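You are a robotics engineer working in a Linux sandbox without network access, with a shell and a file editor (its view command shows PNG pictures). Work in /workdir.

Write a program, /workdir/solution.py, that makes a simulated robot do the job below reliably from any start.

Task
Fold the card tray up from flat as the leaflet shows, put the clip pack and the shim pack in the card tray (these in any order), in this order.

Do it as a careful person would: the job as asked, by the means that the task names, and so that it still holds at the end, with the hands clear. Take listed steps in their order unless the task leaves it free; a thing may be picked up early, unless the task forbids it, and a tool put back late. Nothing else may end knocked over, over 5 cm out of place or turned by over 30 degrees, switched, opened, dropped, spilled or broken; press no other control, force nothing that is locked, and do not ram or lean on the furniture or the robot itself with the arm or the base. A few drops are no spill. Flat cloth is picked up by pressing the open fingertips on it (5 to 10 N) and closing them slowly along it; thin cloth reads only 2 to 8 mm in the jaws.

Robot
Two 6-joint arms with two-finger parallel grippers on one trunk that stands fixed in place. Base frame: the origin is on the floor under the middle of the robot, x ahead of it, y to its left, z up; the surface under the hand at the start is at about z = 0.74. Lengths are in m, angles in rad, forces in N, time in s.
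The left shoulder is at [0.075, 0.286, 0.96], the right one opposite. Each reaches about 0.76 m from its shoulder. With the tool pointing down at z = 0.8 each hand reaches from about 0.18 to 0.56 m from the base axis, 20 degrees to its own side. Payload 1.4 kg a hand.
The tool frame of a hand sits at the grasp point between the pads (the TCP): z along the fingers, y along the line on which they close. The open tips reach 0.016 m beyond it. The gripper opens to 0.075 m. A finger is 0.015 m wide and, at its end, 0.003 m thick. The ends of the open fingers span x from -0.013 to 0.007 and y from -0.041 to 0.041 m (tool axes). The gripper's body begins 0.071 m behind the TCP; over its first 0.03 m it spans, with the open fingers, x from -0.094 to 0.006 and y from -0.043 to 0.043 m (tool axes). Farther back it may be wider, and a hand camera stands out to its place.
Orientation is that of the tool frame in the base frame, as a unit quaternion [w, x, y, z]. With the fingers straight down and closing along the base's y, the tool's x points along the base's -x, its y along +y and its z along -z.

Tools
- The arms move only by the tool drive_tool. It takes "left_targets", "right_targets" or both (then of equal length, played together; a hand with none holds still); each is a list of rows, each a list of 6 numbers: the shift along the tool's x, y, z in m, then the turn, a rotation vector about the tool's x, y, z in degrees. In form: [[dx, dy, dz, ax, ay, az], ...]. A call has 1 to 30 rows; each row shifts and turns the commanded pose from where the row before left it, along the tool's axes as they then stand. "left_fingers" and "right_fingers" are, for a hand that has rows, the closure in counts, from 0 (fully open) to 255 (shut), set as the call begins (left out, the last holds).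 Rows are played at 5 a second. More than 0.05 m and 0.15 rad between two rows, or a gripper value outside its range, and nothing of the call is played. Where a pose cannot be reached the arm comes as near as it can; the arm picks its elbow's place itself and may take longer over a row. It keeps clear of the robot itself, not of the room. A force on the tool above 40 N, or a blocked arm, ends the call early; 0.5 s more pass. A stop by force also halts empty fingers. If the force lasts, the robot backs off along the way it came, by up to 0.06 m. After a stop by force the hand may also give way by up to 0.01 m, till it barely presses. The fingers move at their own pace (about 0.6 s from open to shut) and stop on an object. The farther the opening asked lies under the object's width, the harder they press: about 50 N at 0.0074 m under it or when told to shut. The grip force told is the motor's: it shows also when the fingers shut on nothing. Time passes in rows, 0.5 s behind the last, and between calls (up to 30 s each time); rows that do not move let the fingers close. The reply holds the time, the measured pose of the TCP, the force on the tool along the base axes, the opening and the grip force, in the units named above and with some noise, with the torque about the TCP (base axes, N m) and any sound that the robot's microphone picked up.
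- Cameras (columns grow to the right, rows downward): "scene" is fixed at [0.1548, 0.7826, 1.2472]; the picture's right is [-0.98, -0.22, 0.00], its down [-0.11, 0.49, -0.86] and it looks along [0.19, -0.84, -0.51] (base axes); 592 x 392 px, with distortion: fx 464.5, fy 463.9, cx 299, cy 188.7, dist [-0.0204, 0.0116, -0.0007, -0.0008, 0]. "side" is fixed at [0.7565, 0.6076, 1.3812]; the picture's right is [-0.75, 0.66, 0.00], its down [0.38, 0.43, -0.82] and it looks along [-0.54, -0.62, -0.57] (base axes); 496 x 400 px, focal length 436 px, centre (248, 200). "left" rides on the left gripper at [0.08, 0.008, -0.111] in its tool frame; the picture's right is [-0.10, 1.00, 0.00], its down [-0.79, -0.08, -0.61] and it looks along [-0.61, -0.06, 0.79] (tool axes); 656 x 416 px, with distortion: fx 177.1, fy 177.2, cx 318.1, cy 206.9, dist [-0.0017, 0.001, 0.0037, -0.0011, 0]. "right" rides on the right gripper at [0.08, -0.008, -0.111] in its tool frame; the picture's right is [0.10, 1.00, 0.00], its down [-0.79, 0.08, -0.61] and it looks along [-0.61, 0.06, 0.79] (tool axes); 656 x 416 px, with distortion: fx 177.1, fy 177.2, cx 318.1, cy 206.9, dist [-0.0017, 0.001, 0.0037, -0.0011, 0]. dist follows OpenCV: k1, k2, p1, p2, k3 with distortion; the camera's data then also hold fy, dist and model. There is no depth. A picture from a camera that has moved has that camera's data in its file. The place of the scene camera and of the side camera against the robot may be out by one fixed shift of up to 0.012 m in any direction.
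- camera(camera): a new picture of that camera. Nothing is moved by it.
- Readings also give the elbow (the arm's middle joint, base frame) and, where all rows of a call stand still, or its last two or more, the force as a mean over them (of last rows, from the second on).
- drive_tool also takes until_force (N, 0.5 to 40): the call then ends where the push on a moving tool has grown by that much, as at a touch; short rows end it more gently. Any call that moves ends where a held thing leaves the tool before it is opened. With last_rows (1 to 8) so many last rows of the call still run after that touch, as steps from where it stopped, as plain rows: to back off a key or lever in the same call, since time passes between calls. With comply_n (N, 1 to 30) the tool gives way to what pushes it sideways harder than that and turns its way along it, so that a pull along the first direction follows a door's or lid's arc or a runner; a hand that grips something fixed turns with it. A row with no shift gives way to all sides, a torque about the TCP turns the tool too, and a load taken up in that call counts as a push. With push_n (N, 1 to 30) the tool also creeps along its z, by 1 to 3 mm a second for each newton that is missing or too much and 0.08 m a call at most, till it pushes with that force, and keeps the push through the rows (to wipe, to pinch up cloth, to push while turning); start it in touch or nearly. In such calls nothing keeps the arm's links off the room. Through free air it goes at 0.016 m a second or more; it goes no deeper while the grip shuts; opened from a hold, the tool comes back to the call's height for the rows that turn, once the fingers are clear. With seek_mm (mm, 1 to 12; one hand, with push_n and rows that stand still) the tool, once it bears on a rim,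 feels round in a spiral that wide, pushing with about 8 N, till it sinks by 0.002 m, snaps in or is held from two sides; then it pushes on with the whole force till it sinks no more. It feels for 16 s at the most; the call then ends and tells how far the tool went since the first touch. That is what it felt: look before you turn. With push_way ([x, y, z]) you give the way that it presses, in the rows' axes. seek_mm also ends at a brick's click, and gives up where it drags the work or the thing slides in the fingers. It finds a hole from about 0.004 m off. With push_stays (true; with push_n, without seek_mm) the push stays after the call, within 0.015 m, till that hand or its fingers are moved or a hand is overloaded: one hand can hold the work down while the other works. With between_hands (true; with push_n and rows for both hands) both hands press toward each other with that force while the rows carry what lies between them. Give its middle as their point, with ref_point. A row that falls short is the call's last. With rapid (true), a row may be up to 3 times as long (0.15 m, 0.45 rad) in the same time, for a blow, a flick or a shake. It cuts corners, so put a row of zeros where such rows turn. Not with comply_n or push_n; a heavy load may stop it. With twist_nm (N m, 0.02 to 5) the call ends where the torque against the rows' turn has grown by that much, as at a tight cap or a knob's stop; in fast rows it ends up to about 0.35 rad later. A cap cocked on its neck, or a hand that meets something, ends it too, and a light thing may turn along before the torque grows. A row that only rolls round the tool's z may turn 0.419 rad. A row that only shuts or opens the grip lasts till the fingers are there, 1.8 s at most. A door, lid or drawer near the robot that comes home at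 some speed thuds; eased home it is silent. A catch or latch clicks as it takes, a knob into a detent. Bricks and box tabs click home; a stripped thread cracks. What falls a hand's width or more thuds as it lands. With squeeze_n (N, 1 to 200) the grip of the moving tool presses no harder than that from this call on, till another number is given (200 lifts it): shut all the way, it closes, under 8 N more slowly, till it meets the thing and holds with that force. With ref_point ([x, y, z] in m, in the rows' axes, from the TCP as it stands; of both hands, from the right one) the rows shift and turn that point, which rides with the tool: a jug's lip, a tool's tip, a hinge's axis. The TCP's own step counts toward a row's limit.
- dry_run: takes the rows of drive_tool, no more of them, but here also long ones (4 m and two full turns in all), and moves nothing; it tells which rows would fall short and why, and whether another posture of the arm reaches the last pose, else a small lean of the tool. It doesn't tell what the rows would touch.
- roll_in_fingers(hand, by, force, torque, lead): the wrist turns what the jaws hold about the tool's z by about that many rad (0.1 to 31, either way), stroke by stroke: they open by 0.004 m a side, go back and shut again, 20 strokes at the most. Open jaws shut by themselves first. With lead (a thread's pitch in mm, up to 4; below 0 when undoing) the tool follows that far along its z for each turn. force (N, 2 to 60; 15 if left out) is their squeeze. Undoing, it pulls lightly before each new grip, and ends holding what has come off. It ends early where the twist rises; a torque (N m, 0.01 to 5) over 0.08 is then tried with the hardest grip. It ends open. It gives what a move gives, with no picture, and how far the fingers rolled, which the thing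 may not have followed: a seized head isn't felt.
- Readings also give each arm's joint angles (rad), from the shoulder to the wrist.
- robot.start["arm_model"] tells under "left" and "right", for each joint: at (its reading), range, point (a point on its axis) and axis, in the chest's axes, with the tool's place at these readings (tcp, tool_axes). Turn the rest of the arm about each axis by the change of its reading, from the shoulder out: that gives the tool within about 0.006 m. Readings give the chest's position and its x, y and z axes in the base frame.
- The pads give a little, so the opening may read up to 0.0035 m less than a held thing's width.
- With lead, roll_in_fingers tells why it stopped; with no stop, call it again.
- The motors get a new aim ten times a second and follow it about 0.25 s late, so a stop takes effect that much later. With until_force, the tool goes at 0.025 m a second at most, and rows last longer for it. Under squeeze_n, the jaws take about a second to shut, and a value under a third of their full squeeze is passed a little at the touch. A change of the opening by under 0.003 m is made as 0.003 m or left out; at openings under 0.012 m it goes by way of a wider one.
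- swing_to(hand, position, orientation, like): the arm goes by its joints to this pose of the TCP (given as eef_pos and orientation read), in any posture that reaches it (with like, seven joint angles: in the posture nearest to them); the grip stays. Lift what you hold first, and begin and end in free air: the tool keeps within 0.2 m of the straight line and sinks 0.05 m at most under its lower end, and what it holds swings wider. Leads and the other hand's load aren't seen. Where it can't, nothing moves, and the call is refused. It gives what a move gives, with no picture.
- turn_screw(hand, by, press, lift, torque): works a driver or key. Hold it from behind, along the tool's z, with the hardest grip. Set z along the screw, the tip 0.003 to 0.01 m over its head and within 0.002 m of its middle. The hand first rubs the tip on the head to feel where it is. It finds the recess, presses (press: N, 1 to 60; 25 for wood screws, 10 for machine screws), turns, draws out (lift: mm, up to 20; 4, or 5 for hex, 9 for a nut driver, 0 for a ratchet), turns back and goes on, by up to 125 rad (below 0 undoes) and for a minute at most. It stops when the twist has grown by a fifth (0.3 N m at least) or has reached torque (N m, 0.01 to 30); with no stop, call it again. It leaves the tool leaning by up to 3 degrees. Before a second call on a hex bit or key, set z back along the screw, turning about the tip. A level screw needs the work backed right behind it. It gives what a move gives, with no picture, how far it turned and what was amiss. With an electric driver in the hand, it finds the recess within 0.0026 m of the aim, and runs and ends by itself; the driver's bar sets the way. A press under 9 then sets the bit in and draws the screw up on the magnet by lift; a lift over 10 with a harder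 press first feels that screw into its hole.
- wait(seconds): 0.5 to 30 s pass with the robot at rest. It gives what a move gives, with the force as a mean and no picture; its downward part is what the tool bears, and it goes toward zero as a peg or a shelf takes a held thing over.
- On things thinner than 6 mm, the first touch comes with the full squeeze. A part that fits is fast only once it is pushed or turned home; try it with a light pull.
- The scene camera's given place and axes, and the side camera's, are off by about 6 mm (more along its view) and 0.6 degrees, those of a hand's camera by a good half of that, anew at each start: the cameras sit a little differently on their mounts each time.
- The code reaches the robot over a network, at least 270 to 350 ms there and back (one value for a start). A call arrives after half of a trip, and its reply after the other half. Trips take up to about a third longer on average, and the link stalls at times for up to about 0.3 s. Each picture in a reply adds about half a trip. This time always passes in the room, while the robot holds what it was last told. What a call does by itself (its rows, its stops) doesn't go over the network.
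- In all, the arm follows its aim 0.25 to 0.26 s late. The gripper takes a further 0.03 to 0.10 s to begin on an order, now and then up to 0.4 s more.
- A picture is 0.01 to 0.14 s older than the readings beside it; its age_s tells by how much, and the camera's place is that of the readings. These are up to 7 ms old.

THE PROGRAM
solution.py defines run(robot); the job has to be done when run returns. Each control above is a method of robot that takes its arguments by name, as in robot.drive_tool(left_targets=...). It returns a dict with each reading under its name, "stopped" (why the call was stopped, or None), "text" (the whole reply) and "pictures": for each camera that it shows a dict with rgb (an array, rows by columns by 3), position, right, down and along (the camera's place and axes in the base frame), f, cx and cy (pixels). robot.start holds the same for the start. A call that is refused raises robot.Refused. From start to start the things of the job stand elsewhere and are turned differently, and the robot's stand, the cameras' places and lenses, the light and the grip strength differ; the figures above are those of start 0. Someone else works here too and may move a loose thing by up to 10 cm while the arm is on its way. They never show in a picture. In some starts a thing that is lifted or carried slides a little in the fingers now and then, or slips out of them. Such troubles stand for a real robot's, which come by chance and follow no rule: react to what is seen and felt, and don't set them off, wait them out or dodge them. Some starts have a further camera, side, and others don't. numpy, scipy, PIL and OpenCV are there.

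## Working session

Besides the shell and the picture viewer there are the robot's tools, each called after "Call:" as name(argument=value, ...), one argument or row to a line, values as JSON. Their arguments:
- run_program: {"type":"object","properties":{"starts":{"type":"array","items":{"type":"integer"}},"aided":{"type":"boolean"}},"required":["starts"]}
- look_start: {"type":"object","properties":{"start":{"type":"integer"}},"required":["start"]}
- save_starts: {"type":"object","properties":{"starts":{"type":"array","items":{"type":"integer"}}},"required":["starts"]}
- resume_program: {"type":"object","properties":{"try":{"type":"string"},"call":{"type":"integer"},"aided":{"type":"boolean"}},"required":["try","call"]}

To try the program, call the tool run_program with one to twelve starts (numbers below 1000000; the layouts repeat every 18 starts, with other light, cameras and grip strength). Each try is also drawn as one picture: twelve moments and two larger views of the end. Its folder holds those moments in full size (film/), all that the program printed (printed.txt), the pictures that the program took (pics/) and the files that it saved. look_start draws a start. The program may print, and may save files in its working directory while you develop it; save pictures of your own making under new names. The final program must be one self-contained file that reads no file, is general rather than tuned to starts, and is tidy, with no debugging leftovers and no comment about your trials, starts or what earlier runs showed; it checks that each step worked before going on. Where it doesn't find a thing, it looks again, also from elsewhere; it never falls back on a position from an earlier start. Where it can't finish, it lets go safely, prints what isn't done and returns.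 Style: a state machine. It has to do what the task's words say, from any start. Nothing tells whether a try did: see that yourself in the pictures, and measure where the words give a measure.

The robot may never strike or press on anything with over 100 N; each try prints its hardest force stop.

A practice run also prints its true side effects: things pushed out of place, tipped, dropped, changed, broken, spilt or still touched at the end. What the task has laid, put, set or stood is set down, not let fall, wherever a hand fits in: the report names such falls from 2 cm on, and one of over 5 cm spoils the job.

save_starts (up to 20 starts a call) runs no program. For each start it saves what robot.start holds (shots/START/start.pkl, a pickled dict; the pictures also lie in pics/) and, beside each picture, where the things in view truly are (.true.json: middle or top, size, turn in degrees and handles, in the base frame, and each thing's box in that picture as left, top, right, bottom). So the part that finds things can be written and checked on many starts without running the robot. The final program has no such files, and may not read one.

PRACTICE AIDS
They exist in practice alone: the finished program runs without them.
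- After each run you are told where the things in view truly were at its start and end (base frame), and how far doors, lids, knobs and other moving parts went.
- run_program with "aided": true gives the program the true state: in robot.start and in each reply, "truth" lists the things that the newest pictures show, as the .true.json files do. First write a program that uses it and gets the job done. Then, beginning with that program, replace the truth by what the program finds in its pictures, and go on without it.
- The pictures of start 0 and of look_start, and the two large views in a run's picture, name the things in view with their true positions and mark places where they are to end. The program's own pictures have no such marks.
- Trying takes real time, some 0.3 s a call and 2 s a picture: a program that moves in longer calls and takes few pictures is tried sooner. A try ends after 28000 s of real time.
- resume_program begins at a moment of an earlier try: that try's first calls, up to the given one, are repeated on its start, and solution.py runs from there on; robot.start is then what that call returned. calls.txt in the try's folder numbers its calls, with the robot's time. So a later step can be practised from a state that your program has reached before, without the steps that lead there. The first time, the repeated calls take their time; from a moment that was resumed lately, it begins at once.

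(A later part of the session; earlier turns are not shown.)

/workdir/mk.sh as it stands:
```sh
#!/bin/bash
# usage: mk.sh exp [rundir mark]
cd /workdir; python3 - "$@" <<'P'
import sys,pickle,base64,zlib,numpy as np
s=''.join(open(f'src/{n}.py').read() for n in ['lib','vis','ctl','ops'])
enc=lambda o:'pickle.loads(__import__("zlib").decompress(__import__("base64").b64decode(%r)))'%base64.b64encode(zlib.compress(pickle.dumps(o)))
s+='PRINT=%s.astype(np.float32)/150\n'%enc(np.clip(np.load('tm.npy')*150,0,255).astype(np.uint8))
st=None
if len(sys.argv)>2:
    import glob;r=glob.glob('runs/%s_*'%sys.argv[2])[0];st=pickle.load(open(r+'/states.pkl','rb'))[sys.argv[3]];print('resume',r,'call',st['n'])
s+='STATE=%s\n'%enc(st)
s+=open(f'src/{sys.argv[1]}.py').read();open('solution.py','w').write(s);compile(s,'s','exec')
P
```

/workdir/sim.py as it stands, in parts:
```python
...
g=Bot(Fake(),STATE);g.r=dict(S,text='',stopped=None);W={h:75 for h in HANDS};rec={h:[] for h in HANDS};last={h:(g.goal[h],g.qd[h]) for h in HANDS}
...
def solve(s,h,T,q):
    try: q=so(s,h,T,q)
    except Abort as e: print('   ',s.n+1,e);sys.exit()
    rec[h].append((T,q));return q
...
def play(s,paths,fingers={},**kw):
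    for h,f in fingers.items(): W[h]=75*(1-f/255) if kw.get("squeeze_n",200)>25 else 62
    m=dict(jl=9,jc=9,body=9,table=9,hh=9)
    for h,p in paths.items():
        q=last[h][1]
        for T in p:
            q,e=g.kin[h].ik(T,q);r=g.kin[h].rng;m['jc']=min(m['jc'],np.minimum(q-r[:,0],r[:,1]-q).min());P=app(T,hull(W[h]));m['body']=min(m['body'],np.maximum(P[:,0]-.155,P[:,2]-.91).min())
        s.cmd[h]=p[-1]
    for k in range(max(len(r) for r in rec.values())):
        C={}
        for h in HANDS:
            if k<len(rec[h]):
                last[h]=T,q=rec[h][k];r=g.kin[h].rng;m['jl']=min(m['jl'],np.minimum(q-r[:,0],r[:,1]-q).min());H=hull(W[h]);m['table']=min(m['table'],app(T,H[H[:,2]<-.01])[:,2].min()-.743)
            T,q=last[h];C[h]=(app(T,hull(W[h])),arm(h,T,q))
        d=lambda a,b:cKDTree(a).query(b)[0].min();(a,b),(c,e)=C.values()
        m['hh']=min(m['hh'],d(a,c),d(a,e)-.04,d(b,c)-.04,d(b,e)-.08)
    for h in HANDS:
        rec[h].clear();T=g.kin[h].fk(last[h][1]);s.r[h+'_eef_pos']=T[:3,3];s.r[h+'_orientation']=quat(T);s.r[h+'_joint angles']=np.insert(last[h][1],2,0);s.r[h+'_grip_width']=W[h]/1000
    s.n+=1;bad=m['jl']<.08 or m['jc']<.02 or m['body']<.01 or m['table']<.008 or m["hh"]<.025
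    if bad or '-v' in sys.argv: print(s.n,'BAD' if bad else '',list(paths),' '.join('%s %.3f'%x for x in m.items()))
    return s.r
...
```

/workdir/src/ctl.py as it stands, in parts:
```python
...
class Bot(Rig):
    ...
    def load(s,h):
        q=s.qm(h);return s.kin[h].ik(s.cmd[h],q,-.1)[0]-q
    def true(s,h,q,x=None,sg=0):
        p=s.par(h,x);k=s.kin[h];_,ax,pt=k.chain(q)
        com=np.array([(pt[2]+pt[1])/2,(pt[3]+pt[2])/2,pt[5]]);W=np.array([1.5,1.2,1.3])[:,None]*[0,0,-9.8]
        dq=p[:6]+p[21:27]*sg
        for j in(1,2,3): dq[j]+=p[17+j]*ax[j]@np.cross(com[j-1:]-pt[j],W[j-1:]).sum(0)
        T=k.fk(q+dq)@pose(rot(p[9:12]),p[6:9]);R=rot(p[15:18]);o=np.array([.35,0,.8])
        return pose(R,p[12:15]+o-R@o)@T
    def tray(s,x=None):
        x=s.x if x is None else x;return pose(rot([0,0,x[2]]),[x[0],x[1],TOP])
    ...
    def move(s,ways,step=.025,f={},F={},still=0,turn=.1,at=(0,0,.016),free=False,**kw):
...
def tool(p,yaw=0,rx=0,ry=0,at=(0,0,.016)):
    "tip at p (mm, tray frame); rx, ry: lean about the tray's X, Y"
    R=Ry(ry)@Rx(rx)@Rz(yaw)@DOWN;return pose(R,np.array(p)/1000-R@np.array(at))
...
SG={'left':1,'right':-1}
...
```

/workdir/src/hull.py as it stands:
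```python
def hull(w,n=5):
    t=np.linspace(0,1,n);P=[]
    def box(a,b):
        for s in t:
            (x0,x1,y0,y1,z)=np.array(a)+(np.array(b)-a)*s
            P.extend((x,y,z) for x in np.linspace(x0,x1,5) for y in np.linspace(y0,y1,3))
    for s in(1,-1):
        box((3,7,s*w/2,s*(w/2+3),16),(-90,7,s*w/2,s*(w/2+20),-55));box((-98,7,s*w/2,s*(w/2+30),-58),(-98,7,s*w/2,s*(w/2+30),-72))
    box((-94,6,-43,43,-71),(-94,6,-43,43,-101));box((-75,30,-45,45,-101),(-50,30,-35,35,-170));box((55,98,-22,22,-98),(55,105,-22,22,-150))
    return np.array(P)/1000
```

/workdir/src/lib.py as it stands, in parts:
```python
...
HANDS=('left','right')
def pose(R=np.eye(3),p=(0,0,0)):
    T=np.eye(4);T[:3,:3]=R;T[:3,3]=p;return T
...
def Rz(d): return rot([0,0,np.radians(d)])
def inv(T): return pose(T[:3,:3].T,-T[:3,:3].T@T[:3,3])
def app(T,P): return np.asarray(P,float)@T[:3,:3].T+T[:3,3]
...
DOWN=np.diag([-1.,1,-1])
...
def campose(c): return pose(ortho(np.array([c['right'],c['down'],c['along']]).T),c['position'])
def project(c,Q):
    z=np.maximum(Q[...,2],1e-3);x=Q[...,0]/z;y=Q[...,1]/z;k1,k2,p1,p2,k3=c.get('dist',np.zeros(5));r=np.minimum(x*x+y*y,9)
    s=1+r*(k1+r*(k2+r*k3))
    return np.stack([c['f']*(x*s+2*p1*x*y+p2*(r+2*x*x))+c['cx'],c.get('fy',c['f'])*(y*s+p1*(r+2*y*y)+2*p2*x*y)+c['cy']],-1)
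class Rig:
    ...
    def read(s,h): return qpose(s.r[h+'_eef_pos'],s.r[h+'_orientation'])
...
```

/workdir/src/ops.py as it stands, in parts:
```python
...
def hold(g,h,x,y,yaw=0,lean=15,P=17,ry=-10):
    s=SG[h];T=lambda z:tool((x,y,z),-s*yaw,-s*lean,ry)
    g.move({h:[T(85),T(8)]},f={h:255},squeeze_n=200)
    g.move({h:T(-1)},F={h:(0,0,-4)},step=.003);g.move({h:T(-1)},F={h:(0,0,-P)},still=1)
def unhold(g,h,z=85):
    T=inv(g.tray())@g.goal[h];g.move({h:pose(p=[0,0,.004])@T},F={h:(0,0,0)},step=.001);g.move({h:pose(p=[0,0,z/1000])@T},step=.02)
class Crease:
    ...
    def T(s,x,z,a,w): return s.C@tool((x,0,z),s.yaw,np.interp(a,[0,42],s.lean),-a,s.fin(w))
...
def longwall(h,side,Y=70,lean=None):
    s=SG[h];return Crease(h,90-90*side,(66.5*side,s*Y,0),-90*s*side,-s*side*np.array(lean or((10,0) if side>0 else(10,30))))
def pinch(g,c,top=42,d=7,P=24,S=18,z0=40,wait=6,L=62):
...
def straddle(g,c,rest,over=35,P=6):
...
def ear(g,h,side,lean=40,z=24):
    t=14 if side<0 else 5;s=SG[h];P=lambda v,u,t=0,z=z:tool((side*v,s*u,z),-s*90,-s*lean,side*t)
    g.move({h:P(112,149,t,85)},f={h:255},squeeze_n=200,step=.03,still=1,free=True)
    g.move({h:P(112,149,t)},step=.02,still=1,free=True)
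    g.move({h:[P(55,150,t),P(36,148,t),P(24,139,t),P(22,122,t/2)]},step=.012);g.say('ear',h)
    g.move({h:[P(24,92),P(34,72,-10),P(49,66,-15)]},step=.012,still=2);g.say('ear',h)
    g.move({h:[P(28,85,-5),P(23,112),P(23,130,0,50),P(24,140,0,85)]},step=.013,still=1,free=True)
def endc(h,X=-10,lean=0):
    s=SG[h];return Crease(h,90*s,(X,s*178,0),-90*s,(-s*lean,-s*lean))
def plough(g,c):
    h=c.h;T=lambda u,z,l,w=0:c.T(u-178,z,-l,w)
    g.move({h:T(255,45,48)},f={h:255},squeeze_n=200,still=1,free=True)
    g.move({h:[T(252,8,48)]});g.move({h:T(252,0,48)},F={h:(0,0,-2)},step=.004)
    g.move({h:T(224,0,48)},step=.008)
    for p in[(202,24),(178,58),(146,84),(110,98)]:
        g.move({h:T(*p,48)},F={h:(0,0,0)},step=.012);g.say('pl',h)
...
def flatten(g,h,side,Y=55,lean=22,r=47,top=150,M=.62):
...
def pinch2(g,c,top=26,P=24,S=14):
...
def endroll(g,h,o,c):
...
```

View /workdir/v/a.png

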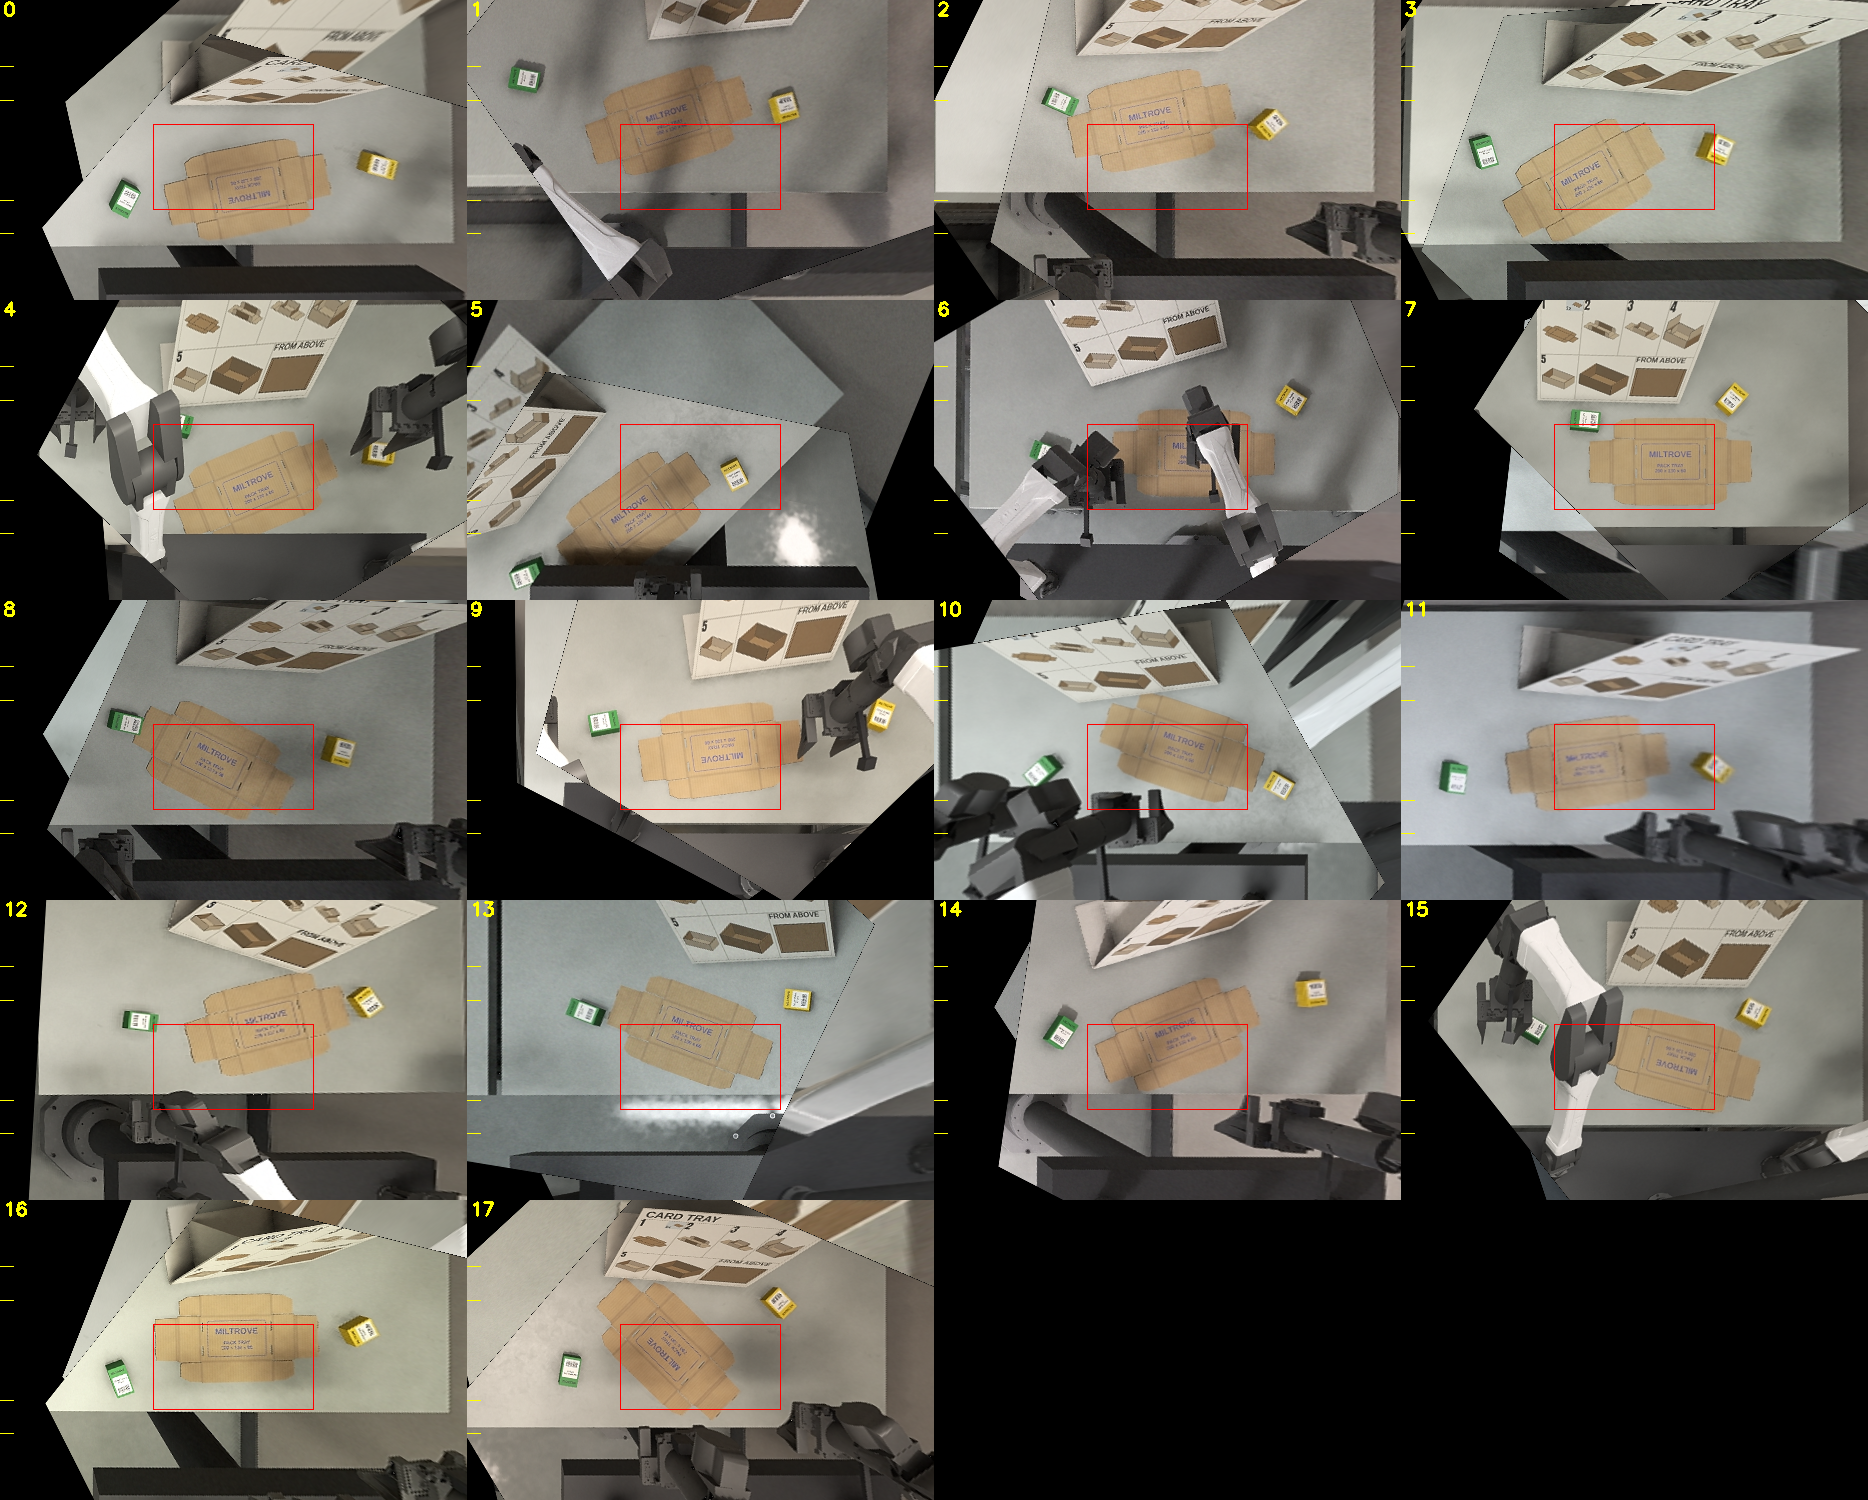

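```bash
cd /workdir && cat > /tmp/col.py <<'P'
import pickle,json,numpy as np,cv2,sys
exec(open('src/lib.py').read())
R={}
for s in range(36):
    d=pickle.load(open(f'shots/{s}/start.pkl','rb'));T={}
    for c in d['pictures']:
        for t in json.load(open(f'shots/{s}/pics/000_{c}.true.json'))['things']: T[t['name']]=t
    t=T['card tray'];F=pose(Rz(t['yaw']),t['centre'])
    for n,c in d['pictures'].items():
        f=np.log(c['rgb'].astype(np.float32)+3);ch=np.dstack([f[...,0]-f[...,2],f[...,1]-(f[...,0]+f[...,2])/2,f.mean(2)])
        def samp(P):
            Q=app(inv(campose(c)),P);m=project(c,Q).round().astype(int);ok=(m[:,0]>=0)&(m[:,1]>=0)&(m[:,0]<ch.shape[1])&(m[:,1]<ch.shape[0])&(Q[:,2]>0);return ch[m[ok,1],m[ok,0]]
        U,V=np.meshgrid(np.arange(-.35,.35,.005),np.arange(-.2,.2,.005));U,V=U.ravel(),V.ravel();P=app(F,np.c_[U,V,0*U])
        a=samp(P[(abs(U)<.15)&(abs(V)<.11)]);b=samp(P[(abs(U)>.28)|((abs(U)>.2)&(abs(V)>.1))])
        if len(a)<1500 or len(b)<1000: continue
        b=b[b[:,2]>np.percentile(b[:,2],50)];tb=np.median(b,0);a=a[a[:,0]>tb[0]+.25]
        if len(a)<500: continue
        r=[*tb,*(np.median(a,0)-tb)]
        for k in('clip pack','shim pack'):
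            U,V=np.meshgrid(np.arange(-.06,.06,.002),np.arange(-.06,.06,.002));p=samp(np.c_[U.ravel(),V.ravel(),0*U.ravel()]+T[k]['centre'])-tb
            p=p[p[:,1]>.22] if len(p) else p
            r+=list(np.median(p,0)) if len(p)>200 else [np.nan]*3
        R.setdefault(n,[]).append(r)
for n,r in R.items():
    print(n,len(r));print(np.nanpercentile(r,[0,10,50,90,100],axis=0).round(2))
P
python3 /tmp/col.py; python3 - <<'P'
import pickle,numpy as np
np.set_printoptions(precision=2,suppress=True,linewidth=200)
for s in(0,5,23,17,35,10):
    d=pickle.load(open(f'/workdir/shots/{s}/start.pkl','rb'));print(s,d['left_orientation'],d['right_orientation'],d['left_joint angles'],d['right_joint angles'],d['chest position'])
print(np.array(d['arm_model']['left']['range']).T);print(d['pictures']['left'].keys(),d.keys())
P
```

```text
scene 36
[[-0.13 -0.01  4.9   0.27  0.02 -0.43 -0.12  0.43 -1.24  0.82  0.3  -1.14]
 [-0.02  0.01  5.07  0.31  0.02 -0.25 -0.09  0.51 -1.09  1.17  0.43 -1.02]
 [ 0.06  0.02  5.19  0.37  0.03 -0.16 -0.05  0.54 -0.95  1.32  0.48 -0.69]
 [ 0.11  0.04  5.34  0.4   0.04 -0.06 -0.02  0.57 -0.68  1.41  0.52 -0.4 ]
 [ 0.14  0.04  5.37  0.4   0.04  0.03 -0.    0.61 -0.48  1.48  0.55 -0.09]]
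right 35
[[-0.09 -0.01  4.76  0.29  0.02 -0.34 -0.11  0.38 -1.32  0.83  0.3  -1.03]
 [-0.02  0.01  5.01  0.33  0.02 -0.28 -0.06  0.45 -1.27  0.97  0.35 -0.76]
 [ 0.03  0.02  5.19  0.37  0.03 -0.13 -0.02  0.49 -1.05  1.22  0.45 -0.56]
 [ 0.09  0.04  5.32  0.4   0.04 -0.07  0.02  0.53 -0.62  1.33  0.5  -0.4 ]
 [ 0.14  0.05  5.41  0.41  0.04 -0.03  0.04  0.54 -0.45  1.35  0.52 -0.34]]
left 35
[[-0.13 -0.01  4.88  0.32  0.02 -0.31 -0.1   0.44 -1.25  1.02  0.39 -1.14]
 [-0.02  0.01  4.94  0.34  0.02 -0.27 -0.08  0.45 -1.06  1.18  0.44 -1.  ]
 [ 0.05  0.03  5.16  0.38  0.03 -0.14 -0.04  0.49 -0.65  1.33  0.49 -0.71]
 [ 0.13  0.04  5.3   0.4   0.04 -0.07 -0.01  0.54 -0.47  1.43  0.53 -0.31]
 [ 0.2   0.05  5.34  0.41  0.04 -0.02 -0.    0.58 -0.3   1.49  0.55 -0.21]]
side 36
[[-0.09  0.    4.89  0.33  0.02 -0.35 -0.12  0.38 -1.41  0.84  0.3  -1.04]
 [-0.04  0.01  5.    0.34  0.02 -0.3  -0.08  0.43 -1.31  0.94  0.33 -0.97]
 [ 0.04  0.02  5.18  0.39  0.03 -0.17 -0.03  0.47 -0.64  1.17  0.43 -0.6 ]
 [ 0.12  0.04  5.26  0.4   0.04 -0.07 -0.01  0.54 -0.42  1.31  0.48 -0.19]
 [ 0.2   0.06  5.36  0.41  0.05  0.04  0.06  0.58 -0.25  1.38  0.51 -0.16]]
0 [-0.001, 0.005, 1.0, -0.005] [-0.006, 0.004, 1.0, 0.0] [0.756, 0.269, 0.0, 1.412, 1.456, 1.562, 0.745] [-0.656, 0.101, 0.0, 1.681, 1.368, 1.58, -0.648] [-0.0003, -0.0001, 0.9602]
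5 [-0.002, -0.008, 1.0, -0.002] [-0.004, -0.007, 1.0, 0.003] [-1.374, 0.028, 0.0, 1.747, 1.372, 1.573, -1.358] [0.932, 0.625, 0.0, 1.023, 1.494, 1.562, 0.918] [0.0001, -0.0002, 0.96]
23 [-0.003, -0.01, 1.0, -0.01] [-0.004, -0.008, 1.0, 0.003] [-1.424, 0.389, 0.0, 1.553, 1.22, 1.574, -1.405] [0.88, 0.504, 0.0, 1.306, 1.333, 1.562, 0.864] [-0.0002, -0.0, 0.96]
17 [0.001, 0.002, 1.0, 0.004] [-0.003, -0.007, 1.0, 0.003] [0.168, 0.082, 0.0, 1.66, 1.4, 1.581, 0.164] [0.62, 0.403, 0.0, 1.454, 1.285, 1.562, 0.607] [0.0001, -0.0, 0.9601]
35 [0.001, 0.002, 1.0, 0.003] [0.003, 0.006, 1.0, -0.006] [0.176, 0.106, 0.0, 1.538, 1.497, 1.576, 0.173] [-0.424, 0.431, 0.0, 1.41, 1.29, 1.58, -0.414] [-0.0001, 0.0001, 0.9601]
10 [-0.003, 0.007, 1.0, -0.005] [-0.004, -0.008, 1.0, 0.004] [0.546, 0.276, 0.0, 1.625, 1.239, 1.56, 0.532] [0.546, 0.276, 0.0, 1.461, 1.407, 1.56, 0.531] [-0.0001, -0.0, 0.9601]
[[-2.58 -1.54  0.    0.03 -1.54  0.03 -2.06]
 [ 3.02  2.06  0.    3.05  1.54  3.11  2.06]]
dict_keys(['position', 'right', 'down', 'along', 'f', 'cx', 'cy', 'fy', 'dist', 'model', 'age_s', 'rgb']) dict_keys(['stopped', 'text', 't', 'left_eef_pos', 'left_orientation', 'left_ft_force', 'left_moment', 'left_grip_width', 'left_gripper_force', 'left_joint angles', 'left_elbow', 'right_eef_pos', 'right_orientation', 'right_ft_force', 'right_moment', 'right_grip_width', 'right_gripper_force', 'right_joint angles', 'right_elbow', 'chest position', 'chest axes', 'pictures', 'arm_model'])
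```

```bash
cd /workdir && cat > src/e25.py <<'E'
def job(g):
    pass
OPS=[('pinchN',lambda g:pinch(g,longwall('left',-1))),('stradN',lambda g:straddle(g,longwall('left',-1,65,(17,17)),27)),
('pinchF',lambda g:pinch(g,longwall('left',1))),('stradF',lambda g:straddle(g,longwall('left',1,65,(17,17)),27)),
('flatN',lambda g:(hold(g,'right',14,-52),flatten(g,'left',-1,62),unhold(g,'right',10))),('flatF',lambda g:(hold(g,'right',-25,-52,ry=-17),flatten(g,'left',1,62))),
('earsL',lambda g:[ear(g,'left',s) for s in(1,-1)]),('earsR',lambda g:(g.move({'left':tool((0,200,120),-45)}),unhold(g,'right'),g.move({'right':tool((0,-200,120),45)}),hold(g,'left',0,30),[ear(g,'right',s) for s in(1,-1)])),
('endR',lambda g:(hold(g,'left',-15,60),pinch2(g,endc('right')),plough(g,endc('right')),endroll(g,'right','left',endc('right')))),
('endL',lambda g:(g.move({'left':tool((0,200,120),-45)}),hold(g,'right',-15,-60),pinch2(g,endc('left')),plough(g,endc('left')),endroll(g,'left','right',endc('left'))))]
E
./mk.sh e25 && cat > /tmp/feas.py <<'P'
import sys,pickle,numpy as np,io,contextlib
src=open('sim.py').read().split('job(g)')[0].replace("print('   ',s.n+1,e);sys.exit()","raise")
src=src.replace("if bad or '-v' in sys.argv: print(s.n,'BAD' if bad else '',list(paths),' '.join('%s %.3f'%x for x in m.items()))","M.update({k:min(M.get(k,9),v) for k,v in m.items()})")
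exec(src)
import copy
g0=copy.deepcopy({k:getattr(g,k) for k in('cmd','goal','qd','sg','F','r')})
for a in sys.argv[1:]:
    x,y,yaw=map(float,a.split(','));g.__dict__.update(copy.deepcopy(g0));g.x[:3]=x,y,np.radians(yaw);out=[]
    last.update({h:(g.goal[h],g.qd[h]) for h in HANDS});M={}
    g.move({h:inv(g.tray())@pose(Rz(-SG[h]*20)@DOWN,[.3,SG[h]*.3,.92]) for h in HANDS})
    for n,f in OPS:
        M={}
        try:
            with contextlib.redirect_stdout(io.StringIO()): f(g)
        except Abort as e:
            out.append(n+':UNREACH');[r.clear() for r in rec.values()]
            g.__dict__.update(copy.deepcopy(g0));last.update({h:(g.goal[h],g.qd[h]) for h in HANDS});g.move({h:inv(g.tray())@pose(Rz(-SG[h]*20)@DOWN,[.3,SG[h]*.3,.92]) for h in HANDS});continue
        b=['%s%.3f'%(k,M[k]) for k,t in(('jl',.08),('jc',.02),('body',.01),('hh',.025)) if M[k]<t]
        if b: out.append(n+':'+','.join(b))
    print(a,*out,flush=True)
P
time (python3 /tmp/feas.py .36,0,0 .38,0,0 .40,0,0 .42,0,0 .44,0,0 .46,0,0 .39,.05,0 > /tmp/f1 & python3 /tmp/feas.py .39,.1,0 .39,-.05,0 .39,-.1,0 .39,0,15 .39,0,-15 .37,.1,15 .43,.04,0 >/tmp/f2; wait); cat /tmp/f1 /tmp/f2
```

```text
.36,0,0 pinchN:body0.000 flatN:hh0.023 flatF:body0.000 earsR:body0.008
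.38,0,0 flatN:hh0.023
.40,0,0 flatN:hh0.023
.42,0,0 flatN:hh0.023
.44,0,0 stradN:UNREACH pinchF:UNREACH flatN:hh0.023 flatF:UNREACH
.46,0,0 pinchN:jl0.066 stradN:UNREACH pinchF:UNREACH stradF:UNREACH flatF:UNREACH earsL:UNREACH earsR:UNREACH
.39,.05,0 flatN:hh0.023
.39,.1,0 flatN:hh0.023
.39,-.05,0 flatN:hh0.023
.39,-.1,0 stradN:jl0.069 pinchF:UNREACH flatN:hh0.023 flatF:UNREACH
.39,0,15 flatN:hh0.023 earsL:jl0.071,body-0.015 earsR:UNREACH
.39,0,-15 pinchN:jl0.047 stradN:UNREACH flatN:hh0.023 flatF:jl0.045,jc0.000,body0.005 earsL:UNREACH earsR:jl0.071,body-0.015
.37,.1,15 pinchN:body-0.006 flatN:hh0.023 earsL:UNREACH earsR:UNREACH endL:body0.003
.43,.04,0 flatN:hh0.023
real	1m26.684s
user	2m44.277s
sys	0m0.327s
```

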